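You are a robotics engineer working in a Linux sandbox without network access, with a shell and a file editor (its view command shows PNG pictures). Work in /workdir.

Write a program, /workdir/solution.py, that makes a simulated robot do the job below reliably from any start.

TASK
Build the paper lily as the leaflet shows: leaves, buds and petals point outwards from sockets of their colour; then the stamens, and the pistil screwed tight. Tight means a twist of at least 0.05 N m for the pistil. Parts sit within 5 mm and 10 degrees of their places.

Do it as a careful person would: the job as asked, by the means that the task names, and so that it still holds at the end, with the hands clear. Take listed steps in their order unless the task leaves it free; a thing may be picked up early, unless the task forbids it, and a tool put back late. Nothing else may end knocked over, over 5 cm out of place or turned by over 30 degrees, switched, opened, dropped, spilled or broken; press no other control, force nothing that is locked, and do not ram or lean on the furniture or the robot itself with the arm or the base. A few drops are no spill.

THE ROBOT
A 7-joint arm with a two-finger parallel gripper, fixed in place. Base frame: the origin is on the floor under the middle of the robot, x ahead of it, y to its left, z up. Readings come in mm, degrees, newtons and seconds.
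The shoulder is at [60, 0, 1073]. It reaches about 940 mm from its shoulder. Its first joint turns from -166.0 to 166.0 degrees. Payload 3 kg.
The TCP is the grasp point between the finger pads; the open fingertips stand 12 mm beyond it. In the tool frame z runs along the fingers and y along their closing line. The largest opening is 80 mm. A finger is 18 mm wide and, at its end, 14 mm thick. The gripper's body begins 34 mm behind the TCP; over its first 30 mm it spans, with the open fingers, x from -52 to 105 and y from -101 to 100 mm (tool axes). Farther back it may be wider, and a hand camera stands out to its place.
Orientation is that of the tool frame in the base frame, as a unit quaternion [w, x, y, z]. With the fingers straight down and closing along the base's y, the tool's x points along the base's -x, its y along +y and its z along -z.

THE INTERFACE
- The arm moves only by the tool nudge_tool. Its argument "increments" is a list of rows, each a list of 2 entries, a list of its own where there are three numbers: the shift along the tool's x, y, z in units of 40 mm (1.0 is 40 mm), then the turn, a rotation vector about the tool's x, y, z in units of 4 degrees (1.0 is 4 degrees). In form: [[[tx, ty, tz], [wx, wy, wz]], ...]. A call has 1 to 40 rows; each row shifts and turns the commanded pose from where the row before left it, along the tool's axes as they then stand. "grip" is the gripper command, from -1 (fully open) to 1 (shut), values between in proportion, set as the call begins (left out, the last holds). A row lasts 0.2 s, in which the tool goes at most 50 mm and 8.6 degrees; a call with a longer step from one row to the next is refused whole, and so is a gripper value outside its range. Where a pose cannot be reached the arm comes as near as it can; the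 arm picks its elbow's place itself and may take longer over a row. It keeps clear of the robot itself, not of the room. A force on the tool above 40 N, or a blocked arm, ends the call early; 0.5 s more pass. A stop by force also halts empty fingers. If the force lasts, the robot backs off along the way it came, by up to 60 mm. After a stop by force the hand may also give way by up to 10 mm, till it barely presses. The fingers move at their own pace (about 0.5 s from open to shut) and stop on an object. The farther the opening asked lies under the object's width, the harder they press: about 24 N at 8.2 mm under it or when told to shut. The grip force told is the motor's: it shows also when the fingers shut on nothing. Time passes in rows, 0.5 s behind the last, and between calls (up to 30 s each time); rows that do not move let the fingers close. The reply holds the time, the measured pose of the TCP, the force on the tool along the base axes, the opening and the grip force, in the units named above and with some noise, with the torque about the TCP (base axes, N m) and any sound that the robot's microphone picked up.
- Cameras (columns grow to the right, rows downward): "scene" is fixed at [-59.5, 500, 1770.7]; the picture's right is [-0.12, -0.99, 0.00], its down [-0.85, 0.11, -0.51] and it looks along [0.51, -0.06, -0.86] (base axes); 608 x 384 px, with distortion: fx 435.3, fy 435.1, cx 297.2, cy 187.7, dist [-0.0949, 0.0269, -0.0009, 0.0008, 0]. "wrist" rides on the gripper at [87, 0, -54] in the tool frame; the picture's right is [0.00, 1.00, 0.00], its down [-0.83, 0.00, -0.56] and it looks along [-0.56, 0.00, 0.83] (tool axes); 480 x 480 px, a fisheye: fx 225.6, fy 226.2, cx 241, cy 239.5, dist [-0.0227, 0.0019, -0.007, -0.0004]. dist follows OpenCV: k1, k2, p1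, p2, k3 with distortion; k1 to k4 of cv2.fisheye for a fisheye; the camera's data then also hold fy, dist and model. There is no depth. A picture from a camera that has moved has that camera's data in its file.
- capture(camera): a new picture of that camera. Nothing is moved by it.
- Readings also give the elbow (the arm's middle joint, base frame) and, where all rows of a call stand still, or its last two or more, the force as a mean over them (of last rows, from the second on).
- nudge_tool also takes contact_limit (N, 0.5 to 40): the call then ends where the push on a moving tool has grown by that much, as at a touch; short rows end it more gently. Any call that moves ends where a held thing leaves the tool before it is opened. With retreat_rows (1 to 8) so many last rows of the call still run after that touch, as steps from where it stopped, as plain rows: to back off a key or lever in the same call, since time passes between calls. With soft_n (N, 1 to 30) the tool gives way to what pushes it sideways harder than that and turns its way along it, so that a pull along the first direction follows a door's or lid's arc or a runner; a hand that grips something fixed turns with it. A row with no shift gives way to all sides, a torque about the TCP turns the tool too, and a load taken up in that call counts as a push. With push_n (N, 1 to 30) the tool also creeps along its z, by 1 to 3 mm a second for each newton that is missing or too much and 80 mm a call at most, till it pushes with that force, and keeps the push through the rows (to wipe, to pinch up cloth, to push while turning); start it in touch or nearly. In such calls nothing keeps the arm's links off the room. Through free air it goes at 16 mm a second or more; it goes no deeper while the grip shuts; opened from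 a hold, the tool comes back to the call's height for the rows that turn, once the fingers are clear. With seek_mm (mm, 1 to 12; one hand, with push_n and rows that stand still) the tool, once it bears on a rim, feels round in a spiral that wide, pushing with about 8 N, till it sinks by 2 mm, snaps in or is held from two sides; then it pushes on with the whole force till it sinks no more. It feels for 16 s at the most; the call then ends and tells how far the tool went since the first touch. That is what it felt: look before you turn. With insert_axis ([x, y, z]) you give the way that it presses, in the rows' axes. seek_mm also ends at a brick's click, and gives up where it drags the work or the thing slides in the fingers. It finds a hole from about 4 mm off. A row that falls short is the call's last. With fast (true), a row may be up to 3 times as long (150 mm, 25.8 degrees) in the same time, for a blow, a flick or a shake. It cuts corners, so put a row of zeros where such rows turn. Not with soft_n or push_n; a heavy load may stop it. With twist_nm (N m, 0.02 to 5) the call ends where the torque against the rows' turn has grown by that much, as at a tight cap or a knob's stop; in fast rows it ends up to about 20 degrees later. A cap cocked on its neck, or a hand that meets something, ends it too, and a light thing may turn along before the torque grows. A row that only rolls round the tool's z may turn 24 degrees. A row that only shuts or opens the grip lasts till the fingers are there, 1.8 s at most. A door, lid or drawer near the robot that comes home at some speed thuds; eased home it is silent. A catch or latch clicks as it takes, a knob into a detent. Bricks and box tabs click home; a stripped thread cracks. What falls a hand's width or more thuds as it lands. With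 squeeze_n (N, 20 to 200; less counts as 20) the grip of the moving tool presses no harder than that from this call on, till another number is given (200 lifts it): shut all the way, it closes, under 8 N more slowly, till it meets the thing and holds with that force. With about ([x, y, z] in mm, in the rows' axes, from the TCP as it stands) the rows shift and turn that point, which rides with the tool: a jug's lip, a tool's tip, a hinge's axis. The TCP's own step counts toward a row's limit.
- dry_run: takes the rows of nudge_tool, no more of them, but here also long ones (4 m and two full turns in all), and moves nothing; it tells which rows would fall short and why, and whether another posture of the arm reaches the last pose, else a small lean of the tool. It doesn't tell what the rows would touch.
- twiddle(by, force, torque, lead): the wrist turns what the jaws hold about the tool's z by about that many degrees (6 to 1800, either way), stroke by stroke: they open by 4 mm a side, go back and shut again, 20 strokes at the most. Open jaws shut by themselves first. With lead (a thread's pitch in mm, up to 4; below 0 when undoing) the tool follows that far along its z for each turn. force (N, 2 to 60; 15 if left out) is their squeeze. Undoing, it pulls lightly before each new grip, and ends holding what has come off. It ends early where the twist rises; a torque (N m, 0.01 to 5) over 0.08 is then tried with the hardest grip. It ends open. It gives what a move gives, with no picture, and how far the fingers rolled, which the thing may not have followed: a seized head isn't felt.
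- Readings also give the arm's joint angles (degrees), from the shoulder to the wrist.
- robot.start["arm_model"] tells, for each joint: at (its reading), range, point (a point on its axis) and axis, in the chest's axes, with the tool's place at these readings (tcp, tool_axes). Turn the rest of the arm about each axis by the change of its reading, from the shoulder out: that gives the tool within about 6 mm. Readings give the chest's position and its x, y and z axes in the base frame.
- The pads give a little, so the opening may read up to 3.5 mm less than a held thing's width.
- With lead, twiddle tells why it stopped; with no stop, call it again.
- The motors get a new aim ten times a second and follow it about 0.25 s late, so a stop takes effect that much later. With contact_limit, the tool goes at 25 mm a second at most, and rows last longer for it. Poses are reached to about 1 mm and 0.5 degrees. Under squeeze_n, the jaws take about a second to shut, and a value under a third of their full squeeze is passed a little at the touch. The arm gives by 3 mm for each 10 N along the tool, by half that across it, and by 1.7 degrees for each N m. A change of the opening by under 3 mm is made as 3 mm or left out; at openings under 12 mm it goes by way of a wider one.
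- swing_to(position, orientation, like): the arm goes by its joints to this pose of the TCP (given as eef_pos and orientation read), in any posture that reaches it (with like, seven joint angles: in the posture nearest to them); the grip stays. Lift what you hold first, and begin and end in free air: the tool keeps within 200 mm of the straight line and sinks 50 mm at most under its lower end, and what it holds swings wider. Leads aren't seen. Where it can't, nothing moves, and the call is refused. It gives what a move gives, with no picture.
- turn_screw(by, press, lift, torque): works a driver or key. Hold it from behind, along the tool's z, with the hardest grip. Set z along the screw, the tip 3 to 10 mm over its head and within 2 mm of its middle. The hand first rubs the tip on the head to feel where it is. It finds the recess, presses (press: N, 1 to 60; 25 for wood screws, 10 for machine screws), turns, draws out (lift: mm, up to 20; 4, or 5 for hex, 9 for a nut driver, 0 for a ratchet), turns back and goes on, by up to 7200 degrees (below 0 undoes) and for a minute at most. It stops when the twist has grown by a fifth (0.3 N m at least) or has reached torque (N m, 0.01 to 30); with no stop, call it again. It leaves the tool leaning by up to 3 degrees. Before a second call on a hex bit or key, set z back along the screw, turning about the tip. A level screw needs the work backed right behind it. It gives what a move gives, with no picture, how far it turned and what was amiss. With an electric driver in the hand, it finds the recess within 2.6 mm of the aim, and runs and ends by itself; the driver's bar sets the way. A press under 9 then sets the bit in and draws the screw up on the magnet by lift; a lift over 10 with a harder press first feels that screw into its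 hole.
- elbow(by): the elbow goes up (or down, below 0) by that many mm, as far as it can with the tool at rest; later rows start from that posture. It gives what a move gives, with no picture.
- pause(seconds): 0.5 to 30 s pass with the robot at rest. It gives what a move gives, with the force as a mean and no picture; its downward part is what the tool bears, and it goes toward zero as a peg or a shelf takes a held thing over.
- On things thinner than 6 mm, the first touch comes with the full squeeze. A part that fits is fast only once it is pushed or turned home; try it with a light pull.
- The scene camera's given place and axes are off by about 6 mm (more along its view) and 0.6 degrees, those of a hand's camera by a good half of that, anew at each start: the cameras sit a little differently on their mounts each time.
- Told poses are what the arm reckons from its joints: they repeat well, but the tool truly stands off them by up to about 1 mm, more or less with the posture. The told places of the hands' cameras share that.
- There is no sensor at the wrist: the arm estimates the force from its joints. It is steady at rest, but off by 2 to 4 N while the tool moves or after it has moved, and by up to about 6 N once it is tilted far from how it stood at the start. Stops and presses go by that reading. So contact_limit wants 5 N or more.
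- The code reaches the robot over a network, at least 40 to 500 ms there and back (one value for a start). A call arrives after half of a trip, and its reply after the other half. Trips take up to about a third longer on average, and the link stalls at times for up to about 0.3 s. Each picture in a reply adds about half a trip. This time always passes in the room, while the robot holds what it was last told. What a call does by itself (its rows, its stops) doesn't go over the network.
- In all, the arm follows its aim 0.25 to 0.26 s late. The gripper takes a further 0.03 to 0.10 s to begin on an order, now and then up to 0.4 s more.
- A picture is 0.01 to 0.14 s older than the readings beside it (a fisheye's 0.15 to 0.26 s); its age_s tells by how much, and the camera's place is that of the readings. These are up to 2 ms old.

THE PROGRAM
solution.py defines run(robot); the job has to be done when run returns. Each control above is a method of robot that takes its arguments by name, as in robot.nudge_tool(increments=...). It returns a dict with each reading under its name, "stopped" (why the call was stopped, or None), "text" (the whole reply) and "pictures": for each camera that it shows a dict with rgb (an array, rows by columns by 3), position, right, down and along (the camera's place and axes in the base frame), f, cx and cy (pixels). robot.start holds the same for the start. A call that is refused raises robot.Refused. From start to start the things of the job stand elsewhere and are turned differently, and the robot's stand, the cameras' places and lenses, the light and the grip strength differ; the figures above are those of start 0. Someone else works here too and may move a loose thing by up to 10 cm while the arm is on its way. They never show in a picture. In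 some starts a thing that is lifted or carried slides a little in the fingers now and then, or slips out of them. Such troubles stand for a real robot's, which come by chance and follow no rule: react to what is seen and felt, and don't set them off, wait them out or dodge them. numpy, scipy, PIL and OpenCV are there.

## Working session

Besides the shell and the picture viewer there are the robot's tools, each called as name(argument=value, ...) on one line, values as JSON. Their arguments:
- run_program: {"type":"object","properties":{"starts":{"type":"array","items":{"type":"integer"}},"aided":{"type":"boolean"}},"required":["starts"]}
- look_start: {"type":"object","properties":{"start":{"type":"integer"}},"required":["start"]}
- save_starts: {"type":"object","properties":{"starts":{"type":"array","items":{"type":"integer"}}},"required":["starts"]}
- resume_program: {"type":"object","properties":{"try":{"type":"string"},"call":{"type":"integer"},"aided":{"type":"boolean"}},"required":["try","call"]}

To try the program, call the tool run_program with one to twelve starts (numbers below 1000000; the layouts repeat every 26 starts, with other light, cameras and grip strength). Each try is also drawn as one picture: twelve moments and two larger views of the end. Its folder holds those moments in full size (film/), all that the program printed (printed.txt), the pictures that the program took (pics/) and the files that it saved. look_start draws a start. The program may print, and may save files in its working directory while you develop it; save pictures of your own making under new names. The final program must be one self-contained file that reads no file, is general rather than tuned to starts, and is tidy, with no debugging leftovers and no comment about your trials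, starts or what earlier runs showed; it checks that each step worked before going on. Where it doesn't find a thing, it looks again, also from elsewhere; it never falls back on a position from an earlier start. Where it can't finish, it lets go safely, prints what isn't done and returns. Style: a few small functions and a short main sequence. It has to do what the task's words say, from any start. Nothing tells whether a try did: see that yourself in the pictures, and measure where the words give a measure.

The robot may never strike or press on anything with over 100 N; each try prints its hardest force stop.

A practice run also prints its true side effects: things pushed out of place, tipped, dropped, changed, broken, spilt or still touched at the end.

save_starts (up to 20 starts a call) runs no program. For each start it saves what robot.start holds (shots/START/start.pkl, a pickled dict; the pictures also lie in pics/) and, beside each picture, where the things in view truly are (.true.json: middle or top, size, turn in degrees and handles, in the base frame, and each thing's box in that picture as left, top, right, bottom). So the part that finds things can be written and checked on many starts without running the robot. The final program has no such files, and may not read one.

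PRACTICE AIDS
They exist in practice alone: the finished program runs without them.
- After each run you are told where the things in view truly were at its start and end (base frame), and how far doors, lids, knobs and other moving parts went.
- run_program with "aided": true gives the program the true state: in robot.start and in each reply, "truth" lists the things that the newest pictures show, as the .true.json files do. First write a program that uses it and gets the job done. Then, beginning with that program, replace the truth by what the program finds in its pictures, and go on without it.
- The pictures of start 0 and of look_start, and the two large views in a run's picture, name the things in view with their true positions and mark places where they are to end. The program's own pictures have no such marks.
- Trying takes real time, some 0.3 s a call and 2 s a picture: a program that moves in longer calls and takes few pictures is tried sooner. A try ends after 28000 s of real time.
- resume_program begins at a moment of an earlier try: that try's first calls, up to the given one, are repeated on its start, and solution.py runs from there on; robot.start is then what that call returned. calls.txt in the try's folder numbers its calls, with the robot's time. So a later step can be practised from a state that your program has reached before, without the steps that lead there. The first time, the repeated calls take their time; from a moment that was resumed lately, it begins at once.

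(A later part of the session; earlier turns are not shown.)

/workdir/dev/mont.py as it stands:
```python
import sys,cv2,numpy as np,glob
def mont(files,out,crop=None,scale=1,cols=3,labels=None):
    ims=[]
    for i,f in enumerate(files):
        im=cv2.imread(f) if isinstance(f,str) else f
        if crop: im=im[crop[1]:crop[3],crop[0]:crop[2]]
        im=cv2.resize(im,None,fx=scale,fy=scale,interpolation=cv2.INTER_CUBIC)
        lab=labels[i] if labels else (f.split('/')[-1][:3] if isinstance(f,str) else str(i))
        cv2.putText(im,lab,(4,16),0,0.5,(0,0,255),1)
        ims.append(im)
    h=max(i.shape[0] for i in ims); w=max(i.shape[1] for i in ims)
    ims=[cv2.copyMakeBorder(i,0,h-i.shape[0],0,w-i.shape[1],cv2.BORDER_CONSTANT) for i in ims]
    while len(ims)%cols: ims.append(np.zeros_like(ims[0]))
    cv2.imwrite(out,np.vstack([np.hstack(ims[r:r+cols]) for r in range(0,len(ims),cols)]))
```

```bash
cd /workdir && cat src/p5_scene.py src/p7_job.py
```

```text
# ---------------------------------------------------------------- what is known of the table

class Scene:
    def __init__(self, joints):
        self.joints, self.top, self.stand = joints, None, None
        self.furniture, self.loose, self.mounted = [], [], []

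    @property
    def boards(self):
        return [thing for thing in self.furniture if thing.shape is BOARD]

    def things(self, *without):
        every = [self.stand, *self.furniture, *self.loose, *self.mounted]
        return [thing for thing in every if thing and thing not in without]

    def cloud(self, *without):
        return np.vstack([np.zeros(3)] + [thing.skin for thing in self.things(*without)])

    def missing(self, shape):
        return len(SEATS[shape]) - sum(part.shape is shape for part in self.mounted)

    def spare(self, shape):
        return [part for part in self.loose if part.shape is shape]

    def flower(self):
        """The stand and what is mounted on it, as one shape."""
        groups = [(colour, [apply(inverse(self.stand.pose) @ thing.pose, piece) for piece in pieces])
                  for thing in (self.stand, *self.mounted) for colour, pieces in thing.shape.layers]
        return Shape("flower", *sorted(groups, key=lambda group: np.vstack(group[1])[:, 2].mean()))

    def move_stand(self, pose):
        change = pose @ inverse(self.stand.pose)
        for thing in (self.stand, *self.mounted):
            thing.pose = change @ thing.pose

    def follow_boards(self, views, spot):
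        """Measures the boards next to a spot anew; their holders go along."""
        for board in self.boards:
            if gap_in_plan(spot[None], board.skin) < 90:
                pose, quality = track(BOARD, board.pose, views, FLAT)
                change = pose @ inverse(board.pose) if quality > 0.4 else np.eye(4)
                for thing in [thing for thing in self.furniture if (abs(apply(inverse(board.pose), thing.middle)) < 110).all()]:
                    thing.pose = change @ thing.pose

    def places(self, shape):
        """The free poses on the stand that are meant for a shape."""
        yaws = range(0, 360, 60) if shape in (STAMENS, PISTIL) else [0]
        poses = [self.stand.pose @ seat @ turn(Z, yaw) for seat in SEATS[shape] for yaw in yaws]
        return [pose for pose in poses if all(apart(pose, part.pose)[0] > 7 for part in self.mounted)]

    def finished(self, shapes):
        """The surface of the parts of some shapes, as they will sit on the stand."""
        return np.vstack([np.zeros(3)] + [apply(self.stand.pose @ seat, shape.skin)
                                          for shape in shapes for seat in SEATS[shape]])

    def sits(self, part):
        """Whether a part is in one of its places."""
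        if part.shape in (STAMENS, PISTIL):
            return tilt(part.pose) < 8 and apart(part.pose, self.places(part.shape)[0])[0] < 4.5
        return any((apart(part.pose, pose) < (3.5, 8.5)).all() for pose in self.places(part.shape))

    def mount(self, part):
        place = min(self.places(part.shape), key=lambda pose: apart(part.pose, pose)[0])
        part.pose = placed(part.pose, place[:3, 3])
        self.loose.remove(part)
        self.mounted.append(part)

    def source(self, part):
        return Site(part.shape, part.pose, self.cloud(part), self.joints)

    def seats(self, part, shape=None):
        """The sites on the stand that are meant for a part, or for parts of another shape."""
        cloud = self.cloud(part)
        return [Site(part.shape, pose, cloud, self.joints, self.stand) for pose in self.places(shape or part.shape)]

    def holders(self, part):
        """The sites in the empty holders on the boards."""
        cloud = self.cloud(part)
        others = cKDTree(self.cloud(part, *self.furniture[1:]))
        for holder, yaw in product(self.furniture, range(0, 360, 90)):
            pose = holder.pose @ turn(Z, yaw)
            if holder.shape is HOLDER and others.query(apply(pose, part.shape.corners))[0].min() > 12:
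                yield Site(part.shape, pose, cloud, self.joints, holder, 0.5 + apart(pose, part.pose)[0] / 500)

    def spots(self, cloud):
        """A few roomy places on the table, within easy reach and away from the flower."""
        free = self.top & (np.linalg.norm((FLOOR_PLAN - self.stand.pose[:3, 3])[..., :2], axis=-1) > 190)
        free[cell_of(cloud)] = False
        merit = np.minimum(ndimage.distance_transform_edt(free) * CELL, 90) - 0.3 * np.maximum(
            abs(radius(FLOOR_PLAN) - 560) - 90, 0) - 200 * ~footprint(FLOOR_PLAN[self.top], -90)
        for _ in range(3):
            spot = FLOOR_PLAN[peak(merit)]
            merit[footprint(spot[None], 80)] = -np.inf
            yield spot

    def rests(self, part):
        """Sites on the table for a part: as it lies best, just as it is, or on its tip so that it falls upright."""
        shape, cloud = part.shape, self.cloud(part)
        plan, places = cKDTree(cloud[:, :2]), list(product(self.spots(cloud), range(0, 360, 60)))

        def sites(attitude, cost):
            poses = (grounded(shape, shift(spot) @ turn(Z, yaw) @ attitude @ shift(-shape.middle)) for spot, yaw in places)
            return [Site(shape, pose, cloud, self.joints, cost=cost + apart(pose, part.pose)[0] / 1000)
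                    for pose in poses if plan.query(apply(pose, shape.corners)[:, :2])[0].min() > 12]
        yield from (upright := sites(turn(Y, RESTING[shape]), 1) if shape in RESTING else [])
        yield from (site for attitude in STEADY.get(shape, ()) for site in sites(attitude, 2))
        yield from sites(turn(Z, -azimuth(part.pose[:3, 0])) @ placed(part.pose, 0 * Z), 4)
        tip = shape.corners[shape.corners[:, 0].argmax()]
        for angle, site in product((40, 62), upright):
            pose = grounded(shape, site.pose @ pivoted(tip, Y, angle))
            yield Site(shape, pose, cloud, self.joints, cost=site.cost + 4 + angle / 20, end=site)

    def stops(self, part):
        """Sites where a part can be put down for a new grip. A bud stands up only in the socket of a petal."""
        if part.shape is BUD:
            yield from self.seats(part, RED) + self.seats(part, PINK)
        if part.shape in RESTING:
            yield from self.holders(part)
            upright = turn(Z, azimuth(part.pose[:3, 0])) @ turn(Y, RESTING[part.shape])
            pose, cloud = grounded(part.shape, placed(upright, part.pose[:3, 3])), self.cloud(part)
            corners = apply(pose, part.shape.corners)
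            if gap_in_plan(corners, cloud) > 8 and footprint(FLOOR_PLAN[self.top], -25)[cell_of(corners)].all():
                yield Site(part.shape, pose, cloud, self.joints, cost=0.5)
        yield from self.rests(part)


# ---------------------------------------------------------------- making room

def clear(arm, scene, taken_up):
    """Sets aside the loose parts that would lie under or close beside what taken_up(shape) stands for."""
    def in_the_way(part):
        if np.linalg.norm(part.middle - scene.stand.pose[:3, 3]) > 280:
            return False
        ghost = thinned(np.vstack([taken_up(part.shape) + 6 * way for way in (X, -X, Y, -Y, -Z)]), 3)
        source = Site(part.shape, part.pose, np.vstack([scene.cloud(part), ghost]), arm.joints)
        return cKDTree(ghost).query(part.skin)[0].min() < 6 or not best_move(source, list(scene.rests(part)), grips(part.shape)).grip
    for _ in range(10):
        part = next(filter(in_the_way, scene.loose), None)
        if part:
            views = inspect(arm, scene, part)
            if in_the_way(part):
                carry(arm, scene, part, views, way_aside(scene, part))


def clear_flower(arm, scene):
    """Makes room for the flower: each part has to be free once those that go on before it are mounted."""
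    order = list(SEATS)
    clear(arm, scene, lambda shape: scene.finished(order[:order.index(shape)]))


def handicap(scene, pose):
    """How awkward the leaves' seats are for the arm with the stand in a pose."""
    furniture = np.vstack([thing.skin for thing in scene.furniture])
    if gap_in_plan(apply(pose, STAND.corners), furniture) < 5:
        return np.inf
    cloud, total = np.vstack([furniture, apply(pose, STAND.skin)]), 0
    for seat in SEATS[LEAF]:
        site = Site(LEAF, pose @ seat, cloud, scene.joints, scene.stand)
        flat = (grip for grip in grips(LEAF) if grip.cost < 1.5 and site.put(grip) < np.inf and site.reachable(grip))
        total += min((site.strain(grip) for grip in flat), default=10)
    return total


def shift_stand(arm, scene, home):
    """Sets the stand a little nearer and turns it a little, if the arm cannot serve all its sockets otherwise."""
    if handicap(scene, scene.stand.pose) < 1:
        return
    inward = -heading(azimuth(home[:3, 3] - SHOULDER))
    goal = min((shift(turn(Z, side)[:3, :3] @ inward * distance) @ home @ turn(Z, angle)
                for distance, side, angle in product((20, 42), (0, 40, -40), (0, 13, -13, 26, -26))),
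               key=lambda pose: handicap(scene, pose) + apart(home, pose).sum() / 100)
    clear(arm, scene, lambda shape: apply(goal, STAND.skin))
    cloud = thinned(scene.cloud(scene.stand), 6)
    pinches = [turn(Z, yaw) @ shift(0, 1.5, 108.5) @ downward(side) for yaw in (0, 120, 240) for side in (0, 180)]
    pinch = next((pinch for pinch in pinches if all(
        slack(pose @ pinch, 62, cloud) > 5 and within_reach(arm, pose @ pinch, cloud)
        for pose in (scene.stand.pose, goal))), None)
    if pinch is None:
        return
    arm.open(62)
    travel(arm, scene, shift(0, 0, 50) @ scene.stand.pose @ pinch)
    if refine(STAND, scene.stand.pose, [arm.look()], (1.5, 1))[1] < 0.3 or arm.glide(
            scene.stand.pose @ pinch, step=4, contact_limit=8):
        raise Trouble("the stand is not under the fingers")
    arm.shut(40)
    arm.glide(shift(0, 0, 4) @ arm.aim, shift(0, 0, 4) @ goal @ pinch, goal @ pinch, step=2, rest=2)
    scene.move_stand(arm.pose @ inverse(pinch))
    arm.open(62)
    arm.go(shift(0, 0, 50) @ arm.aim, step=10)
    locate_stand(arm, scene)


# ---------------------------------------------------------------- the job

def advance(arm, scene, shape):
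    """Looks at the handiest part of a shape, and makes the next move with it unless it is in its seat."""
    if not scene.spare(shape):
        gather(scene, sweep(arm, scene), True)
    if not scene.spare(shape):
        raise Trouble(f"no {shape.name} is to be seen")
    part = min(scene.spare(shape), key=lambda part: (
        part.doubt != SOCKETED, len(part.barred) // 3, np.linalg.norm(part.middle - arm.pose[:3, 3])))
    views = inspect(arm, scene, part)
    if scene.sits(part):
        return scene.mount(part)
    seats = scene.seats(part)
    carry(arm, scene, part, views, first_move(scene.source(part), seats, scene.stops(part), part.grips), seats)


def mount_all(arm, scene, shape):
    for _ in range(10 + 5 * len(SEATS[shape])):
        persist(advance, arm, scene, shape)
        if not scene.missing(shape):
            return
    raise Trouble(f"the {shape.name} does not get to its seat")


def tighten(arm, scene):
    """Screws the pistil down till the twist rises, and once more to be sure of it."""
    pistil = scene.mounted[-1]
    inspect(arm, scene, pistil)
    cloud = thinned(scene.cloud(), 6)
    tools = (placed(downward(azimuth(pistil.middle - SHOULDER) + swivel), apply(pistil.pose, 67 * Z))
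             for swivel in (0, 45, -45, 90, -90, 180))
    tool = next((tool for tool in tools if within_reach(arm, tool, cloud)), None)
    if tool is None:
        raise Trouble("the pistil is out of reach")
    arm.open(30)
    travel(arm, scene, shift(0, 0, HOVER) @ tool)
    arm.settle(tool, contact_limit=8)
    stops = 0
    for _ in range(6):
        stops = stops + 1 if "torque" in (arm.call("twiddle", by=720, force=15, torque=0.08, lead=1) or "") else 0
        if stops == 2:
            break
    arm.aim = arm.pose
    arm.open(30)
    arm.go(shift(0, 0, HOVER) @ arm.aim, step=10)
    if stops < 2:
        raise Trouble("the pistil does not get tight")


def free_hand(arm, scene):
    """Gets the hand empty and clear after a step went wrong."""
    if arm.held and arm.opening < 3:
        give_up(arm, scene, grounded(arm.held.shape, arm.pose @ arm.held.pose))
    arm.glide(shift(0, 0, 30) @ arm.aim, step=10)
    if arm.held:
        put(arm, scene, [])


def persist(step, arm, scene, *arguments):
    """Does a step, and starts it anew whenever it goes wrong."""
    for attempt in range(10):
        try:
            if attempt:
                free_hand(arm, scene)
            if attempt and scene.stand:
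                locate_stand(arm, scene)
            return step(arm, scene, *arguments)
        except Trouble as trouble:
            reason = trouble
    raise reason


def run(robot):
    arm = Arm(robot)
    scene = Scene(arm.joints)
    try:
        persist(survey, arm, scene)
        with suppress(Trouble):
            persist(shift_stand, arm, scene, scene.stand.pose)
            persist(clear_flower, arm, scene)
        for shape in SEATS:
            mount_all(arm, scene, shape)
        persist(tighten, arm, scene)
    except Trouble as trouble:
        left = [f"{scene.missing(shape)} x {shape.name}" for shape in SEATS if scene.missing(shape)]
        print(f"Stopped: {trouble}. Not done: {', '.join(left + ['tightening the pistil'])}.")
    with suppress(Trouble):
        free_hand(arm, scene)
```

```bash
cd /workdir && cat src/p6_moves.py
```

```text
# ---------------------------------------------------------------- getting about

def raised(tool, height):
    """A tool pose at another height, drawn in or pushed out as far as the arm's reach asks for."""
    tool = shift(0, 0, height - tool[2, 3]) @ tool
    outward = heading(azimuth(tool[:3, 3] - SHOULDER))
    while tool[2, 3] > 950 and stretch(tool) > 705:
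        tool = shift(-5 * outward) @ tool
    while stretch(tool) < 255:
        tool = shift(5 * outward) @ tool
    return tool


def crossing(arm, goal, height):
    """Tool poses across the table at a height, turning as the joints do, and the joint angles on the way."""
    start, end = raised(arm.aim, height), raised(goal, height)
    here, there = arm.joints.solve(start, arm.angles), arm.joints.solve(end, arm.joints.solve(goal))
    if here is None or there is None:
        return [], []
    count = int(max(apart(start, end)[0] / 40, abs(there - here).max() / 7)) + 2
    angles = np.linspace(here, there, count)
    arc = np.linspace(*((radius(pose[:3, 3]), azimuth(pose[:3, 3] - SHOULDER)) for pose in (start, end)), count)
    poses = [placed(pose, (*SHOULDER[:2], height) + reach * heading(side))
             for pose, (reach, side) in zip(arm.joints.forward(angles)[0], arc)]
    return [start, *poses[1:-1], end], angles


def swing_over(arm, goal, angles):
    """Changes the arm's posture high over the table; by way of a plain one, if it cannot be done at once."""
    arm.glide(raised(arm.aim, goal[2, 3]))
    try:
        arm.swing(goal, angles)
    except Trouble:
        side = azimuth(arm.aim[:3, 3] - SHOULDER)
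        plain = placed(downward(side), SHOULDER + 500 * heading(side) + 30 * Z)
        arm.swing(plain, arm.joints.solve(plain))
        arm.swing(goal, angles)


def travel(arm, scene, goal):
    """Moves the hand up, across and down to a pose, keeping as low as there is room."""
    cloud = thinned(scene.cloud(), 8)
    obstacles = cKDTree(cloud)

    def clear(tool, angles):
        load = apply(tool @ arm.held.pose, arm.held.shape.corners) if arm.held else tool[None, :3, 3]
        return (slack(tool, arm.opening, cloud) >= 15 and forearm_clear(arm.joints, angles, cloud)
                and load[:, 2].min() > TABLE + 15 and obstacles.query(load)[0].min() > 18)
    for height in np.arange(max(arm.aim[2, 3], goal[2, 3]), 1200, 25):
        path, angles = crossing(arm, goal, height)
        if path and all(map(clear, path, angles)):
            break
    else:
        raise Trouble("no free way for the hand")
    if height > arm.aim[2, 3] + 1:
        arm.go(path[0], step=30)
    if arm.glide(*path[1:]) or arm.joints.solve(goal, arm.angles) is None:
        swing_over(arm, raised(goal, max(height, 1000)), angles[-1])
    if apart(arm.aim, goal)[0] > 1:
        arm.go(goal, step=30)


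def within_reach(arm, tool, cloud):
    angles = arm.joints.solve(tool, margin=5) if 270 < stretch(tool) < 712 else None
    return angles is not None and forearm_clear(arm.joints, angles, cloud)


def look_at(arm, scene, spot, side, offset):
    """A view of a spot from above, with the camera off it by an offset and on about the given side of the hand."""
    cloud = thinned(scene.cloud(), 8)
    offset = offset - np.clip(radius(spot + offset) - 860, 0, 150) * heading(azimuth(spot - SHOULDER))
    for height, swivel, lean in product(range(160, 440, 40), (0, 40, -40, 90, -90, 180), (15, 30, 0, 45)):
        tool = downward(side + swivel, lean)
        tool = placed(tool, spot + offset + height * Z - tool[:3, :3] @ arm.camera.mount[:3, 3])
        if stretch(tool) < 700 and slack(tool, arm.opening, cloud, 25) >= 25 and within_reach(arm, tool, cloud):
            travel(arm, scene, tool)
            return arm.look()
    raise Trouble("no place to look from")


def look_around(arm, scene, spot):
    """Views of a spot from four sides."""
    sides = azimuth(spot - SHOULDER) + np.array([-20, -100, -180, -265])
    return [look_at(arm, scene, spot + 90 * Z, side, 75 * heading(side)) for side in sides]


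def sweep(arm, scene):
    """Views of the whole table."""
    views = []
    for reach, side in CHANCE.uniform(-1, 1, 2) * (20, 6) + (
            (510, 100), (510, 73), (510, 45), (510, 17), (510, -10), (710, -8), (710, 18), (710, 45), (710, 72), (710, 98)):
        travel(arm, scene, placed(downward(side - 8, 25), SHOULDER + reach * heading(side) - 13 * Z))
        views.append(arm.look())
    return views


# ---------------------------------------------------------------- keeping track of things

def gather(scene, views, area):
    """Adds the parts within an area that are not accounted for."""
    leaflet = scene.furniture[0]
    for view in views:
        view.blot(view.visible, [EASEL.skin], leaflet.pose)
        for thing in (scene.stand, *scene.loose, *scene.mounted):
            view.blot(view.unexplained, thing.shape.pieces, thing.pose)
    area = area & footprint(FLOOR_PLAN[scene.top], 30) & ~footprint(leaflet.skin, 5)
    for shape in MARKS:
        count = scene.missing(shape) - len(scene.spare(shape))
        scene.loose += find_parts(shape, count, views, area) if count else []


def survey(arm, scene):
    """Finds everything on the table, and how the camera sits on the hand."""
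    views = sweep(arm, scene)
    calibrate(arm.camera, views)
    scene.top, leaflet, boards = find_furniture(views)
    scene.furniture, scene.loose = [leaflet, *boards], []
    scene.stand = Thing(STAND, find_stand(STAND, views, scene.top & ~footprint(leaflet.skin, 5))[0])
    gather(scene, views, True)
    scene.furniture += [holder for board in boards for holder in find_holders(views, board)]
    calibrate(arm.camera, locate_stand(arm, scene), scene.stand)


def locate_stand(arm, scene):
    """Measures the stand from four sides, and follows it if it has moved. Returns the views."""
    for _ in range(3):
        spot = scene.stand.pose[:3, 3]
        views = look_around(arm, scene, spot)
        pose, quality = track(scene.flower(), scene.stand.pose, views, (2, 2, 0.3, 0.03, 0.03, 2))
        if quality < 0.5:
            pose, quality = max((pose, quality), find_stand(scene.flower(), views, footprint(spot[None], 160)),
                                key=lambda fit: fit[1])
        if quality > 0.3:
            scene.move_stand(pose)
            if np.linalg.norm(pose[:3, 3] - spot) < 15:
                return views
    raise Trouble("the stand is not to be seen")


def settled(pose):
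    """A part's pose with the peg's end on the table or on a board, if it is nearly there."""
    height = apply(pose, PEG[0])[:, 2].min() - TABLE
    return shift(0, 0, round(height, -1) - height) @ pose if height < 15 and pose[2, 2] > 0 else pose


def inspect(arm, scene, part):
    """Measures a loose part from close by and returns the views. If it is not there, it is sought nearby."""
    side = azimuth(part.middle - SHOULDER)
    views = [look_at(arm, scene, part.middle, side, offset * heading(side + 90)) for offset in (-55, 55)]
    views = [view.behind([scene.stand, *scene.mounted], part.skin[:, 2].max()) for view in views]
    scene.follow_boards(views, part.middle)
    pose, quality = track(part.shape, part.pose, views, part.doubt)
    quality -= absurdity(part.shape, pose)
    if quality < 0.8:
        found = search(part.shape, apply(pose, MARKS[part.shape][0]), views)
        pose, quality = found if found[1] > quality + 0.1 else (pose, quality)
    if quality > 0.4:
        part.pose = settled(pose) if part.shape in RESTING else pose
        return views
    seek(arm, scene, part)
    raise Trouble(f"the {part.shape.name} is not where it was")


def seek(arm, scene, part):
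    """Forgets a part, and looks for what lies about its last place."""
    scene.loose.remove(part)
    gather(scene, look_around(arm, scene, part.middle), footprint(part.middle[None], 170))


def find_swung(shape, pose, view):
    """The pose of a held part that has swung far round between the pads, and by how much it fits."""
    skin = apply(pose, shape.skin)
    pinch = skin[np.linalg.norm(skin - 8 * Z, axis=1).argmin()]
    poses = np.array([pivoted(pinch, Y, angle) @ pose for angle in range(-90, 91, 6)])
    likely = poses[np.argsort(-agreement(shape, view.tool @ poses, [view]))[:3]]
    pose, quality = max((track(shape, pose, [view], (0.6, 2), view.tool) for pose in likely), key=lambda fit: fit[1])
    return pose, quality - 0.15


def see_held(arm):
    """Measures how the part sits in the fingers. Returns the view past it, and how well the part showed."""
    view, part = arm.look(), arm.held
    pose, doubt = arm.grasp, np.repeat([0.6, 2.0], 3)
    if arm.opening < 8.6 and abs(pose[1, 1]) > 0.7:  # a collar that is pressed flat can only move along the pads
        pose = twisted(pose, np.r_[-pose[1, 3] * Y, np.degrees(np.cross(pose[:3, 1], Y)) * np.sign(pose[1, 1])])
        doubt[[1, 3, 5]] /= 5
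    found, quality = track(part.shape, pose, [view], doubt, view.tool)
    if quality < 0.3:
        found, quality = find_swung(part.shape, pose, view)
    if quality > 0.3:
        part.pose = found
        if (apart(pose, found) > (1.5, 4)).any():
            arm.grasp = found
    return view.behind([Thing(part.shape, view.tool @ part.pose)]), quality


# ---------------------------------------------------------------- handling parts

def pick(arm, scene, part, grip, views):
    """Brings the fingers round a part, and takes it."""
    arm.open(grip.opening)
    travel(arm, scene, part.pose @ grip.tool @ shift(0, 0, -HOVER))
    view = arm.look().behind([scene.stand, *scene.mounted], part.skin[:, 2].max())
    pose, quality = refine(part.shape, part.pose, [view], (2, 4))
    if quality < 0.3 or np.linalg.norm(apply(pose - part.pose, part.shape.middle)) > 7:
        raise Trouble(f"the {part.shape.name} is not under the fingers")
    part.pose = refine(part.shape, part.pose, views + [view], part.doubt, (4, 3, 2, 1.5))[0]
    arm.settle(part.pose @ grip.tool @ shift(0, 0, -14))
    arm.glide(part.pose @ grip.tool, step=3, contact_limit=8)
    part.doubt = LYING
    if apart(arm.pose, part.pose @ grip.tool)[0] > 3:
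        raise Trouble(f"the fingers meet something on the way to the {part.shape.name}")
    take_hold(arm, scene, part, grip, view)


def take_hold(arm, scene, part, grip, before):
    """Shuts the fingers on a part, lifts it and looks at how it sits."""
    arm.shut(20 if part.shape in (BUD, STAMENS) else 25)
    if abs(arm.opening - grip.width) > 4:
        arm.open(grip.opening + 4)
        raise Trouble(f"the fingers missed the {part.shape.name}")
    scene.loose.remove(part)
    arm.held, place, plugged = part, part.pose, part.plugged
    arm.grasp = part.pose = inverse(arm.pose) @ place
    if plugged:  # a peg that leans in its socket would jam
        peg = place @ shift(-8 * Z)
        arm.go(placed(turn(Z, azimuth(peg[:3, 0])), peg[:3, 3]) @ inverse(peg) @ arm.aim, step=1.5, rest=1)
    arm.go(shift(0, 0, 20) @ arm.aim, step=3 if plugged else 5)
    arm.go(shift(0, 0, 20) @ arm.aim, step=15)
    after, quality = see_held(arm)
    if plugged and place[2, 3] < TABLE + 30 and not board_stayed(scene, before, after):
        arm.glide(shift(0, 0, -40) @ arm.aim, step=2)
        let_go(arm, scene, place)
        raise Trouble(f"the {part.shape.name} sticks in its holder")
    if quality < 0.3:
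        raise Trouble(f"the {part.shape.name} sits badly in the fingers")
    arm.grasp = part.pose


def board_stayed(scene, before, after):
    """Whether the board under the hand shows in its place in the second of two views, too."""
    board = min(scene.boards, key=lambda board: apart(board.pose, after.tool)[0])
    first, second = (refine(BOARD, board.pose, [view], FLAT)[1] for view in (before, after))
    return second > 0.35 * first


def held_grip(arm):
    return Grip(inverse(arm.held.pose), arm.opening + 0.5, 0)


def give_up(arm, scene, pose):
    """Counts the held part as loose again, in the pose in which it is expected to end."""
    part, arm.held = arm.held, None
    part.pose = pose
    scene.loose.append(part)
    return part


def let_go(arm, scene, pose):
    """Opens the fingers a little and backs away along them."""
    give_up(arm, scene, pose)
    arm.open(max(arm.opening + RELEASE + 0.5, 13))
    arm.go(arm.aim @ shift(0, 0, -HOVER), step=8)


def check_holder(arm, scene, site):
    """Measures the holder of a site from above, and forgets it if it does not show as an empty one."""
    holder, spot = site.socket, site.pose[:3, 3]
    view = look_at(arm, scene, spot, azimuth(spot - SHOULDER), 0 * Z)
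    pose, quality = refine(HOLDER, holder.pose, [view], (3, 3, 0.1, 0.01, 0.01, 0.01), (5, 3, 2, 1.5))
    if quality < 0.18:
        scene.furniture.remove(holder)
        raise Trouble("the holder is not where it was")
    holder.pose, site.pose = pose, placed(site.pose, pose[:3, 3])


def aim_at(arm, scene, site, lead):
    """Brings the held part over its socket and measures both there. Returns where the part has to go."""
    base = site.socket
    pose, seat = base.pose, inverse(base.pose) @ site.pose
    travel(arm, scene, shift(0, 0, lead + 60) @ site.pose @ held_grip(arm).tool)
    view, quality = see_held(arm)
    if quality < 0.3:
        raise Trouble(f"the {site.shape.name} sits badly in the fingers")
    if base is scene.stand:
        pose, quality = track(scene.flower(), pose, [view], (1.5, 1.5, 0.2, 0.02, 0.02, 1))
        if quality < 0.3:
            raise Trouble("the stand is not where it was")
    arm.settle(shift(0, 0, lead + 11) @ pose @ seat @ held_grip(arm).tool)
    views = [view.behind(scene.mounted) for view in (view, see_held(arm)[0])]
    pose = refine(base.shape, pose, views, (1, 1, 0.4, 0.02, 0.02, 0.7), (4, 3, 2, 1.5))[0]
    if base is scene.stand:
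        scene.move_stand(shift(0, 0, base.pose[2, 3] - pose[2, 3]) @ pose)
    return pose @ seat


def insert(arm, scene, site):
    """Lowers the held part into a socket or on to the stud, and lets it go if it went in.

    The rim slopes, so the height at which a try is stopped tells how far off the middle it was.
    """
    lead = LEADS.get(site.shape, 11)
    seat, grasp, width = aim_at(arm, scene, site, lead), arm.held.pose, arm.opening
    force = 9 if site.shape in LEADS or width < 9 else 6.5
    spots = np.mgrid[-4:4.1:0.25, -4:4.1:0.25].reshape(2, -1).T
    odds = np.exp(-((spots - (1.0 * (site.shape is LEAF and site.socket is scene.stand), 0)) ** 2).sum(1) / 4)
    for _ in range(12):
        grip, spot = held_grip(arm), spots[odds.argmax()]
        if site.gap(grip) == np.inf or apart(grasp, arm.held.pose)[1] > 10:
            break
        tool, last = seat @ shift(spot, 0) @ grip.tool, max(site.gap(grip) - 1.5, 0)
        arm.settle(shift(0, 0, lead + 3) @ tool)
        arm.glide(shift(0, 0, max(last, lead - 6.5)) @ tool, step=1, contact_limit=force, rest=1)
        see_held(arm)
        offset = difference(seat, arm.pose @ arm.held.pose)
        if offset[2] < lead - 3.7 and np.linalg.norm(offset[:2]) < 4 and abs(arm.opening - width) < 1:
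            arm.glide(shift(0, 0, last - offset[2]) @ arm.aim, step=1.5, contact_limit=6, rest=1)
            arm.held.doubt = SOCKETED
            return let_go(arm, scene, seat)
        miss = abs(spots - (spot + offset[:2] @ seat[:2, :2]) / 2).max(1)
        odds *= (miss > 0.8) * (0.1 + np.exp(-0.5 * (lead - 3.3 + np.minimum(miss, 3.6) - offset[2]) ** 2))
        arm.go(shift(0, 0, lead + 3 - offset[2]) @ arm.aim, step=5)
    arm.go(shift(0, 0, 25) @ arm.aim, step=8)
    see_held(arm)


def lay(arm, scene, site):
    """Sets the held part on the table."""
    travel(arm, scene, shift(0, 0, 40) @ site.pose @ held_grip(arm).tool)
    see_held(arm)
    tool = shift(0, 0, min(site.gap(held_grip(arm)), 25)) @ site.pose @ held_grip(arm).tool
    arm.settle(shift(0, 0, 4) @ tool)
    arm.glide(shift(0, 0, -0.5) @ tool, step=1.5, contact_limit=8, rest=1)
    let_go(arm, scene, site.end.pose)


def put(arm, scene, sites):
    """Puts the held part at the first of some sites that takes it, or else anywhere on the table."""
    rests = scene.rests(Thing(arm.held.shape, placed(downward(0) @ arm.held.pose, arm.pose[:3, 3])))
    grip = held_grip(arm)
    for site in chain(sites, rests):
        if site.put(grip) < np.inf and site.reachable(grip):
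            (insert if site.socket else lay)(arm, scene, site)
            if not arm.held:
                return
            grip = held_grip(arm)
    raise Trouble(f"there is no place for the {arm.held.shape.name}")


def way_aside(scene, part):
    """The best move of a part to a roomy place on the table."""
    return best_move(scene.source(part), list(scene.rests(part)), part.grips)


def awkwardness(scene, part, pose):
    """How poorly a part would lie in a pose: hard to grip, far off, hemmed in, or near the table's edge."""
    site, middle = Site(part.shape, pose, scene.cloud(part), scene.joints), apply(pose, part.shape.middle)
    grip = min([20] + [grip.cost + site.take(grip) for grip in grips(part.shape) if grip.cost < 15])
    inland = ndimage.distance_transform_edt(scene.top)[cell_of(middle)] * CELL
    return (grip + max(radius(pose[:3, 3]) - 750, 0) / 8 + max(radius(middle) - 750, 0) / 20 + max(50 - inland, 0) / 3
            - min(gap_in_plan(site.others[site.others[:, 2] > site.skin[:, 2].min() + 3], site.skin), 30) / 4)


def swings(scene, part):
    """The free ways to swing a lying part round, best first: the point it turns on, the one to push, and the angle."""
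    cloud, skin, root = scene.cloud(part), thinned(part.skin, 3), part.pose[:3, 3]
    spans = np.linalg.norm(skin - root, axis=1)
    belly, tip = skin[np.where(spans > 25, skin[:, 2], np.inf).argmin()], skin[spans.argmax()]
    levers = [(belly, root), (root, belly)] + [(belly, tip)] * int(np.linalg.norm(tip - belly) > 35)
    obstacles = cKDTree(cloud[cloud[:, 2] > skin[:, 2].min() + 3])

    def room(pivot, angle):
        return obstacles.query(apply(pivoted(pivot, Z, angle), skin), distance_upper_bound=5)[0].min()
    free = [(pivot, end, side * angle) for (pivot, end), side, angle in product(levers, (1, -1), (20, 35, 60, 90, 120))
            if min(room(pivot, side * step) for step in range(5, angle + 1, 5)) > min(room(pivot, 0), 4) - 2]
    return sorted(free, key=lambda way: awkwardness(scene, part, pivoted(way[0], Z, way[2]) @ part.pose)
                  + abs(way[2]) / 40 + CHANCE.uniform(0, 2))


def stroke(arm, scene, part, swing, pusher, opening):
    """The tool's way for a swing, or None. The pusher, given as points in the tool frame, keeps low down."""
    (pivot, end, angle), cloud, skin = swing, thinned(scene.cloud(part), 3), part.skin
    trees, point = {False: cKDTree(cloud), True: cKDTree(skin)}, pusher[pusher[:, 2] > pusher[:, 2].max() - 1].mean(0)

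    def free(tool, of_part=False):
        return (trees[of_part].query(apply(tool, pusher), distance_upper_bound=3)[0].min() > 1.5 + of_part
                and slack(tool, opening, skin if of_part else cloud, 0) >= 0)
    leans = (0, 20, 35, 46) if opening else (0, 15)  # leaning fingers would sweep the whole part along
    for share, lean, swivel, height in product((0.92, 0.75), leans, (0, 30, -30, 60, -60, 90, -90), (2, 7, 12)):
        spot = pivot + share * (end - pivot)
        tool = downward(azimuth(spot - SHOULDER) + swivel, lean)
        tool = placed(tool, np.r_[(spot - apply(tool, point))[:2], TABLE + height - apply(tool, pusher)[:, 2].min()])
        arc = [shift(apply(pivoted(pivot, Z, step * np.sign(angle)), spot) - spot) @ tool for step in range(-70, 130, 5)]
        first = next((index for index in range(14, -1, -1) if free(arc[index], True)), 14)
        path = arc[first:first + abs(angle) // 5 + 2]
        if first < 14 and all(stretch(tool) < 708 and free(tool) for tool in path) and all(
                free(shift(0, 0, 30) @ tool) and within_reach(arm, tool, cloud) for tool in (path[0], path[-1])):
            return path
    return None


def push(arm, scene, part, swing, path):
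    """Swings a part by a gentle stroke."""
    travel(arm, scene, shift(0, 0, 35) @ path[0])
    arm.settle(shift(0, 0, 20) @ path[0])
    arm.glide(path[0], step=3, contact_limit=6)
    arm.glide(*path[1:], step=4, contact_limit=10)
    arm.glide(shift(path[-2][:3, 3] - path[-1][:3, 3]) @ arm.aim, shift(0, 0, 35) @ arm.aim, step=8)
    part.pose = pivoted(swing[0], Z, swing[2]) @ part.pose


def rake(arm, scene, part, swing, pistil):
    """Swings a part that is too far off for the fingers with the foot of the pistil."""
    views, move = inspect(arm, scene, pistil), way_aside(scene, pistil)
    if not move.grip:
        return coax(arm, scene, pistil)
    pick(arm, scene, pistil, move.grip, views)
    if path := stroke(arm, scene, part, swing, pistil.skin, arm.opening):
        push(arm, scene, part, swing, path)
    put(arm, scene, [move.target])


def coax(arm, scene, part):
    """Frees a part that no grip fits: takes a neighbour away, or swings the part so that it lies more handily."""
    for other in scene.loose:
        if other is not part and gap_in_plan(other.skin, part.skin) < 15 and way_aside(scene, other).grip:
            return carry(arm, scene, other, inspect(arm, scene, other), way_aside(scene, other))
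    for swing in swings(scene, part) if not part.plugged else ():
        if path := stroke(arm, scene, part, swing, FINGERTIPS.skin, 0):
            arm.open(0)
            push(arm, scene, part, swing, path)
            return arm.open(30)
        for pistil in scene.spare(PISTIL) if part.shape is not PISTIL else ():
            if stroke(arm, scene, part, swing, apply(inverse(grips(PISTIL)[0].tool), PISTIL.skin), 16):
                return rake(arm, scene, part, swing, pistil)
    raise Trouble(f"the {part.shape.name} lies where the hand cannot get at it")


def carry(arm, scene, part, views, move, seats=()):
    """Makes a planned move with a part; without a plan, the part is coaxed to where there will be one."""
    if not move.grip:
        return coax(arm, scene, part)
    if move.target.socket in scene.furniture:
        check_holder(arm, scene, move.target)
    part.barred.append(move.grip)
    pick(arm, scene, part, move.grip, views)
    put(arm, scene, [move.target, *seats])
    part.barred.clear()
```

```bash
cd /workdir && cat dev/tail.py dev/show.py mk sm lg tmp/ed.py; cat dev/tplan.py; nproc; free -g
```

```text
# ======== development hooks (not part of the final program)
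import pickle as _pk, time as _time, traceback as _tb, sys as _sys
_L = open('log.txt', 'w'); _V = []; _F = []; _S = {'n': 0, 'arm': None, 'depth': 0, 'scene': None}; _t0 = _time.process_time()
def _eul(p): return ' '.join('%.1f' % v for v in np.r_[p[:3, 3], Rotation.from_matrix(p[:3, :3]).as_euler('ZYX', degrees=True)])
def _v(a): return ' '.join('%.1f' % v for v in np.ravel(a))
def _log(*a):
    print('c%d' % _S['n'], '  ' * _S['depth'], *a, file=_L, flush=True)
def _desc(g, sh):
    e = Rotation.from_matrix(((turn(Y, 17.7) if sh is BUD else np.eye(4)) @ g.tool @ turn(X, 180))[:3, :3]).as_euler('XYZ', degrees=True)
    return 'r%.0fl%.0f%s' % (e[0], e[1], 'i' if abs(e[2]) > 90 else 'o')
_call = Arm.call
def _c(self, control, **k):
    _S['n'] += 1; _S['arm'] = self
    r = _call(self, control, **k)
    snd = [l for l in self.reading['text'].split('\n') if 'sound' in l.lower() or 'heard' in l.lower()]
    if snd: _log('SOUND', snd)
    if r or 'squeeze_n' in k or control != 'nudge_tool':
        _log(control, {a: b for a, b in k.items() if a in ('contact_limit', 'squeeze_n', 'by')}, 'op %.1f g%.0f' % (self.opening, self.reading['gripper_force']), 'F', _v(self.reading['contact_force']), (r or '')[:90] if control != 'twiddle' else (r, _v(self.pose[:3, 3]), self.reading['text'][:300]))
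    return r
Arm.call = _c
_look = Arm.look
def _l(self):
    v = _look(self); _S['n'] += 1; v.n = len(_V)
    _V.append(dict(rgb=v.rgb, tool=v.tool, opening=v.opening, mount=self.camera.mount, call=_S['n'], angles=self.angles)); return v
Arm.look = _l
_vi = View.__init__
def _i(self, camera, rgb, tool, opening): _vi(self, camera, rgb, tool, opening); self.rgb = rgb
View.__init__ = _i
_refine = refine
def refine(shape, pose, views, doubt=(6, 10), reaches=(6, 4, 3, 2, 1.5), frame=np.eye(4)):
    p, q = _refine(shape, pose, views, doubt, reaches, frame); who = _sys._getframe(1)
    while who.f_code.co_name.startswith('<'): who = who.f_back
    who = who.f_code.co_name
    if who not in ('search', 'find_holders', 'find_stand', 'find_furniture', 'track'): _fit(who, shape, pose, p, q, views, frame)
    _S['q'] = _S.get('q', [])[-1:] + [q]
    return p, q
def _fit(who, shape, pose, p, q, views, frame, extra=''):
    _log('f%d' % len(_F), who, shape.name, 'v', *[v.n for v in views], 'q %.2f' % q + extra, 'd', _v(difference(pose, p)))
    _F.append((shape.name, frame @ pose, frame @ p, [v.n for v in views], q, who))
_track = track
def track(shape, pose, views, doubt, frame=np.eye(4)):
    p, q = _track(shape, pose, views, doubt, frame)
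    _fit(_sys._getframe(1).f_code.co_name, shape, pose, p, q, views, frame, ' (%.2f %.2f)' % tuple(_S['q'])); return p, q
_search = search
def search(shape, spot, views):
    p, q = _search(shape, spot, views); _fit('search', shape, shift(spot), p, q, views, np.eye(4)); return p, q
def _wrap(name, before=None, after=None):
    f = globals().get(name)
    if f is None: return
    def g(*a, **k):
        if before: _log(name, before(*a, **k))
        _S['depth'] += 1
        try: r = f(*a, **k)
        finally: _S['depth'] -= 1
        if after: _log(name, '->', after(r, *a, **k))
        return r
    globals()[name] = g
_ti = Trouble.__init__
def _tr(self, *a): _ti(self, *a); _log('TROUBLE', *a); _S.setdefault('tr', []).append('c%d %s' % (_S['n'], str(a[0])[:60]))
Trouble.__init__ = _tr
def _site(s): return '%s(%s)' % (s.socket.shape.name[:5] if s.socket else 'table%d' % s.cost, _eul(s.pose))
def _snap(scene):
    if scene.stand: _S.setdefault('scenes', []).append((_S['n'], [(k, t.shape.name, t.pose.copy()) for k in ('furniture', 'loose', 'mounted') for t in getattr(scene, k)] + [('stand', 'stand', scene.stand.pose.copy())], scene.top))
    return ''
_wrap('advance', lambda arm, sc, sh: '=== %s m%d cpu%d' % (sh.name, len(sc.mounted), _time.process_time() - _t0) + _snap(sc))
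_wrap('inspect', None, lambda r, arm, sc, p: p.shape.name + ' ' + _eul(p.pose) + ' r%d low %.1f' % (radius(p.middle), p.skin[:, 2].min() - TABLE) + _snap(sc))
_wrap('carry', lambda arm, sc, p, v, m, *a: 'none' if not m.grip else '%.1f %s %s gap %.1f' % (m.cost, _desc(m.grip, p.shape), _site(m.target), m.target.gap(m.grip)))
_glide = Arm.glide
def _g(self, *goals, **k):
    r = _glide(self, *goals, **k)
    if r == 'the arm fell short' or 'push_n' in k: _log('PUSH' if 'push_n' in k else 'SHORT', _v(difference(goals[-1], self.pose)), 'z %.1f' % (self.pose[2, 3] - TABLE), 'F', _v(self.reading['contact_force']), 'st %d' % stretch(goals[-1]), *([self.angles.round().astype(int), self.reading['text'][:160].replace('\n', '|')] if r else []))
    return r
Arm.glide = _g
_wrap('take_hold', None, lambda r, arm, sc, p, g, v: 'held-plan ' + _v(difference(inverse(g.tool), arm.held.pose)))
_wrap('insert', lambda arm, sc, s: _site(s) + ' gap %.1f' % s.gap(held_grip(arm)) + _snap(sc))
_wrap('let_go', lambda arm, sc, p: 'off ' + _v(difference(np.eye(4), inverse(p) @ arm.pose @ arm.held.pose)))
_wrap('lay', lambda arm, sc, s, *a: _site(s))
for _n in ('free_hand', 'swing_over', 'seek', 'coax', 'clear', 'shift_stand', 'tighten', 'gather'): _wrap(_n, lambda *a: '')
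_wrap('stroke', None, lambda r, arm, sc, p, w, pu, op: 'op%d x%d about x%d %d ' % (op, *apply(inverse(p.pose), [w[1], w[0]])[:, 0], w[2]) + (_desc(Grip(turn(Z, -azimuth(r[0][:3, 3] - SHOULDER)) @ r[0], 0, 0), None) + ' at ' + _v(apply(inverse(p.pose), apply(r[0], 12 * Z))) + ' st%d' % max(map(stretch, r)) + ' exp ' + _eul(pivoted(w[0], Z, w[2]) @ p.pose) if r else 'none'))
_wrap('locate_stand', None, lambda r, arm, sc: _eul(sc.stand.pose))
_wrap('survey', None, lambda r, arm, sc, *a: 'stand %s r%d loose %d' % (_eul(sc.stand.pose), radius(sc.stand.pose[:3, 3]), len(sc.loose)) + _snap(sc))
_si = Scene.__init__
def _s(self, *a): _si(self, *a); _S['scene'] = self
Scene.__init__ = _s
_run = run
def run(robot):
    try: _run(robot)
    except Exception: _log(_tb.format_exc()); print(_tb.format_exc()[-400:])
    sc = _S['scene']; _snap(sc)
    print('mounted', len(sc.mounted), 'calls', _S['n'], 'cpu %d' % (_time.process_time() - _t0), 'troubles', len(_S.get('tr', [])), _S.get('tr', [])[:4])
    _pk.dump(dict(views=_V, fits=_F, scenes=_S['scenes'], start=dict(robot.start)), open('dump.pkl', 'wb'))
from lib import *
SHP={s.name:s for s in [*MARKS,STAND,HOLDER,BOARD,LEAFLET,EASEL]}; SHP['flower']=STAND
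def load(run):
    d=pickle.load(open('/workdir/runs/'+run+'/dump.pkl','rb')); s=d['start']
    def view(i):
        v=d['views'][i]; cam=Camera(s['pictures']['wrist'],tool_of(s)); cam.mount=v['mount']
        return View(cam,v['rgb'],v['tool'],v['opening'])
    return d,view
def scene_at(d,call):
    n,things,top=[s for s in d['scenes'] if s[0]<=call][-1]
    S=Scene(Joints(d['start'])); S.top=top
    for k,name,p in things:
        if k=='stand': S.stand=Thing(STAND,p)
        else: getattr(S,k).append(Thing(SHP[name],p))
    return S
def sheet(ims,cols,name='tmp/a.png'):
    while len(ims)%cols: ims.append(ims[0]*0)
    cv2.imwrite('/workdir/'+name,np.vstack([np.hstack(ims[i:i+cols]) for i in range(0,len(ims),cols)]))
if __name__=='__main__':
    d,view=load(sys.argv[1]); ims=[]; size=int(os.environ.get('S',330))
    for a in sys.argv[2:]:
        if a[0]=='v': ims.append(cv2.resize(d['views'][int(a[1:])]['rgb'][...,::-1],(size,size),interpolation=cv2.INTER_AREA)); cv2.putText(ims[-1],a,(3,14),0,.5,(0,0,255),1); continue
        f,_,k=a[1:].partition('.'); name,p0,p,vs,q,who=d['fits'][int(f)]
        for i in ([vs[int(k)]] if k else vs):
            ims.append(draw(view(i),[(SHP[name],p)],size,pad=int(os.environ.get('P',24)))); cv2.putText(ims[-1],f'f{f} v{i} {who} {q:.2f}',(3,14),0,.5,(0,0,255),1)
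    sheet(ims,min(len(ims),int(os.environ.get('C',4))))
#!/bin/bash
cd /workdir; cat src/p*.py > solution.py; [ "$1" = final ] || cat dev/tail.py $1 >> solution.py; python3 -m py_compile solution.py && wc -l solution.py
#!/bin/bash
# sm run from to : summary
W=${W:-120} ./lg $1 $2 $3 "carry|regrip|held-plan|TROUBLE|let_go|inspect ->|===|cl[0-9]|swing|stroke| lay |insert|SOUND|SHORT|PUSH${4:+|$4}" | sed 's/ petal//; s/take_hold -> //; s/ -0\.0/ 0/g; s/ 0\.0/ 0/g; s/\([0-9][0-9]\)\.[0-9]/\1/g; s/advance === //; s/inspect -> /@/'
#!/bin/bash
# lg run from to [pattern]
awk -v a=$2 -v b=$3 '{n=substr($1,2)+0} n>=a && n<=b' /workdir/runs/$1/log.txt | sed 's/  */ /g; s/: the force on the tool changed.*//; s/nudge_tool //; s/{.contact_limit.: \([0-9]*\)}/cl\1/; s/{.squeeze_n.: \([0-9]*\)}/sq\1/' | grep -E "${4:-.}" | cut -c1-${W:-140}
import re,sys
def sub(f,a,b):
    p='/workdir/'+('src/' if not f.startswith('dev') else '')+f; import glob; p=glob.glob(p+'*')[0]; s=open(p).read()
    assert s.count(a)==1,(f,s.count(a),a[:70]); open(p,'w').write(s.replace(a,b))
def fn(f,name,new):
    """replace a top-level def (or a method, if name starts with spaces)"""
    import glob; p=glob.glob('/workdir/src/'+f+'*')[0]; s=open(p).read(); ind=name[:len(name)-len(name.lstrip())]
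    m=re.search(r'^%sdef %s\(.*?(?=\n+%s\S|\n+\S|\Z)'%(ind,name.strip(),ind),s,re.S|re.M); assert m,name
    open(p,'w').write(s[:m.start()]+new.strip('\n')+s[m.end():]+('\n' if m.end()==len(s) else ''))
from lib import *
SH={s.name:s for s in MARKS}
J=Joints(pickle.load(open('shots/0/start.pkl','rb')))
def desc(g,sh):
    if sh is BUD: e=Rotation.from_matrix((turn(Y,17.7)@g.tool@turn(X,180))[:3,:3]).as_euler('XYZ',degrees=True)
    else: e=Rotation.from_matrix((g.tool@turn(X,180))[:3,:3]).as_euler('XYZ',degrees=True)
    return f'r{e[0]:.0f}l{e[1]:.0f}{"i" if abs(e[2])>90 else "o"}'
def scene_of(n):
    P,lf,bs,st,top,H=pickle.load(open(f'data/f{n}.pkl','rb'))
    S=Scene(J); S.top=top; S.stand=Thing(STAND,st); S.furniture=[Thing(EASEL,lf)]+[Thing(BOARD,b) for b in bs]; S.furniture+=[Thing(HOLDER,h) for h,q in H if q>.27]
    S.loose=[Thing(SH[a],p) for a,p in P]
    for p in S.loose:
        if -8<p.skin[:,2].min()-TABLE<0: p.pose=grounded(p.shape,p.pose)
    return S
if __name__=='__main__':
  for n in [int(a) for a in sys.argv[1:]]:
    t0=time.time(); S=scene_of(n); txt=''
    for sh in list(SEATS)[:4]:
        txt+=f' |{sh.name[:3]}'
        for p in [p for p in S.loose if p.shape is sh]:
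            txt+=' ['
            for k in range(4):
                seats=S.seats(p); m=first_move(S.source(p),seats,S.stops(p),p.grips)
                if not m.grip: txt+='D r%d'%radius(p.pose[:3,3]); p.pose=seats[0].pose; break
                p.pose=m.target.pose
                txt+=f'{desc(m.grip,sh)}>{"" if m.target in seats else "S" if m.target.socket else "T%d_"%m.target.cost}{m.target.gap(m.grip):.0f} '
                if m.target in seats: break
            txt=txt.strip()+']'; S.loose.remove(p); S.mounted.append(p)
            p.pose=p.pose@turn(Y,4)
    print(n,round(time.time()-t0),txt,flush=True)
2
               total        used        free      shared  buff/cache   available
Mem:               3           0           3           0           0           3
Swap:              0           0           0
```

```bash
cd /workdir && ls runs | tail -12; ls runs/037* | head -20; cat dev/lib.py | head -40; cat py; cat dev/ins.py
```

```text
036_start28
036_start31
036_start35
036_start36
037_start27
037_start28
037_start29
037_start30
037_start31
037_start32
037_start35
037_start36
runs/037_start27:
calls.txt
dump.pkl
film
film.png
log.txt
pics
printed.txt
solution.py

runs/037_start28:
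calls.txt
dump.pkl
film
film.png
log.txt
pics
printed.txt
solution.py

import sys,pickle,time,glob,os
src=''.join(open(f).read() for f in sorted(glob.glob('/workdir/src/p*.py')))
open('/workdir/tmp/sol_all.py','w').write(src)
exec(compile(src,'/workdir/tmp/sol_all.py','exec'))
from mont import mont
np.set_printoptions(linewidth=200,precision=2,suppress=True)
def eul(p): return np.r_[p[:3,3],Rotation.from_matrix(p[:3,:3]).as_euler('ZYX',degrees=True)].round(1)
def ypr(pos,*a):
    p=shift(pos); p[:3,:3]=Rotation.from_euler('ZYX',a,degrees=True).as_matrix(); return p
def tool_of(r):
    p=shift(r['eef_pos']); p[:3,:3]=Rotation.from_quat(np.roll(r['orientation'],-1)).as_matrix(); return p
def loadn(n,cal=True):
    d=pickle.load(open(f'/workdir/data/s{n}.pkl','rb')); cam=Camera(d['start']['pictures']['wrist'],tool_of(d['start']))
    mk=lambda:[View(cam,v['pic']['rgb'],v['tool'],v['opening']) for v in d['views']]
    if cal: calibrate(cam,mk()[1:4])
    truth={}
    for v in d['views']:
        for t in v['truth']: truth[(t['name'],tuple(np.round(np.array(t['centre'])[:2])))]=t
    return cam,mk(),list(truth.values())
def draw(view,items,size=300,pad=14,box=None):
    px=[view.camera.pixels(apply(inverse(view.pose())@p,view.camera.outline(s,inverse(view.pose())@p)[0])) for s,p in items]
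    x=np.vstack(px); b=px[0] if box is None else np.array(box); b=np.clip(b,0,480); m=(b.min(0)+b.max(0))/2; K=size/((b.max(0)-b.min(0)).max()+pad)
    im=view.image*(.6+.4*view.visible[...,None])
    im=cv2.warpAffine(np.uint8(im.clip(0,255))[...,::-1].copy(),np.array([[K,0,size/2-K*m[0]],[0,K,size/2-K*m[1]]]),(size,size),flags=cv2.INTER_CUBIC)
    for u in (x-m)*K+size/2: cv2.circle(im,(int(round(u[0])),int(round(u[1]))),1 if K>3 else 0,(255,0,0),-1)
    return im
#!/bin/bash
cd /workdir; PYTHONPATH=$PYTHONPATH:/workdir/dev OMP_NUM_THREADS=1 OPENBLAS_NUM_THREADS=1 exec python3 "$@"
# one line per insertion
from show import *
from tplan import desc
import re
for run in sys.argv[2:]:
    d,view=load(run); L=open(f'/workdir/runs/{run}/log.txt').read().split('\n')
    for i,l in enumerate(L):
        m=re.match(r'c(\d+) +insert [a-z]*\((.*)\) gap (.*)',l)
        if not m: continue
        v=[float(x) for x in m[2].split()]; seat=ypr(v[:3],*v[3:]); fits=[]; end=''; aim=[]
        for k in L[i+1:]:
            f=re.match(r'c\d+ +f(\d+) (see_held|aim_at)',k)
            if f: (fits if f[2]=='see_held' else aim).append(d['fits'][int(f[1])])
            if 'let_go' in k or 'TROUBLE' in k: end=' '.join(k.split()[1:6]).replace('let_go off','ok'); break
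        if not fits: continue
        name=fits[0][0]
        if not re.match(sys.argv[1],name): continue
        good=[f for f in fits[:2] if f[4]>.3] or fits; held=inverse(d['views'][good[-1][3][0]]['tool'])@good[-1][2]
        zs=[]
        if len(aim)>1:
            st=scene_at(d,int(m[1])).stand.pose; seat=aim[1][2]@inverse(st)@seat
        for f in fits[2:]:
            t=d['views'][f[3][0]]['tool']
            if f[4]>.3: held=inverse(t)@f[2]
            zs.append('(%.1f %.1f %.1f)'%tuple((inverse(seat)@t@held)[:3,3]))
        g=inverse(held); e=Rotation.from_matrix((g@turn(X,180))[:3,:3]).as_euler('XYZ',degrees=True)
        print(run[9:],'c'+m[1],name[:4],'r%.0f l%.1f%s'%(e[0],e[1],'i' if abs(e[2])>90 else 'o'),'q',*['%.0f'%(100*f[4]) for f in fits[:2]+aim],*zs[:4],len(zs),end[:2])
```

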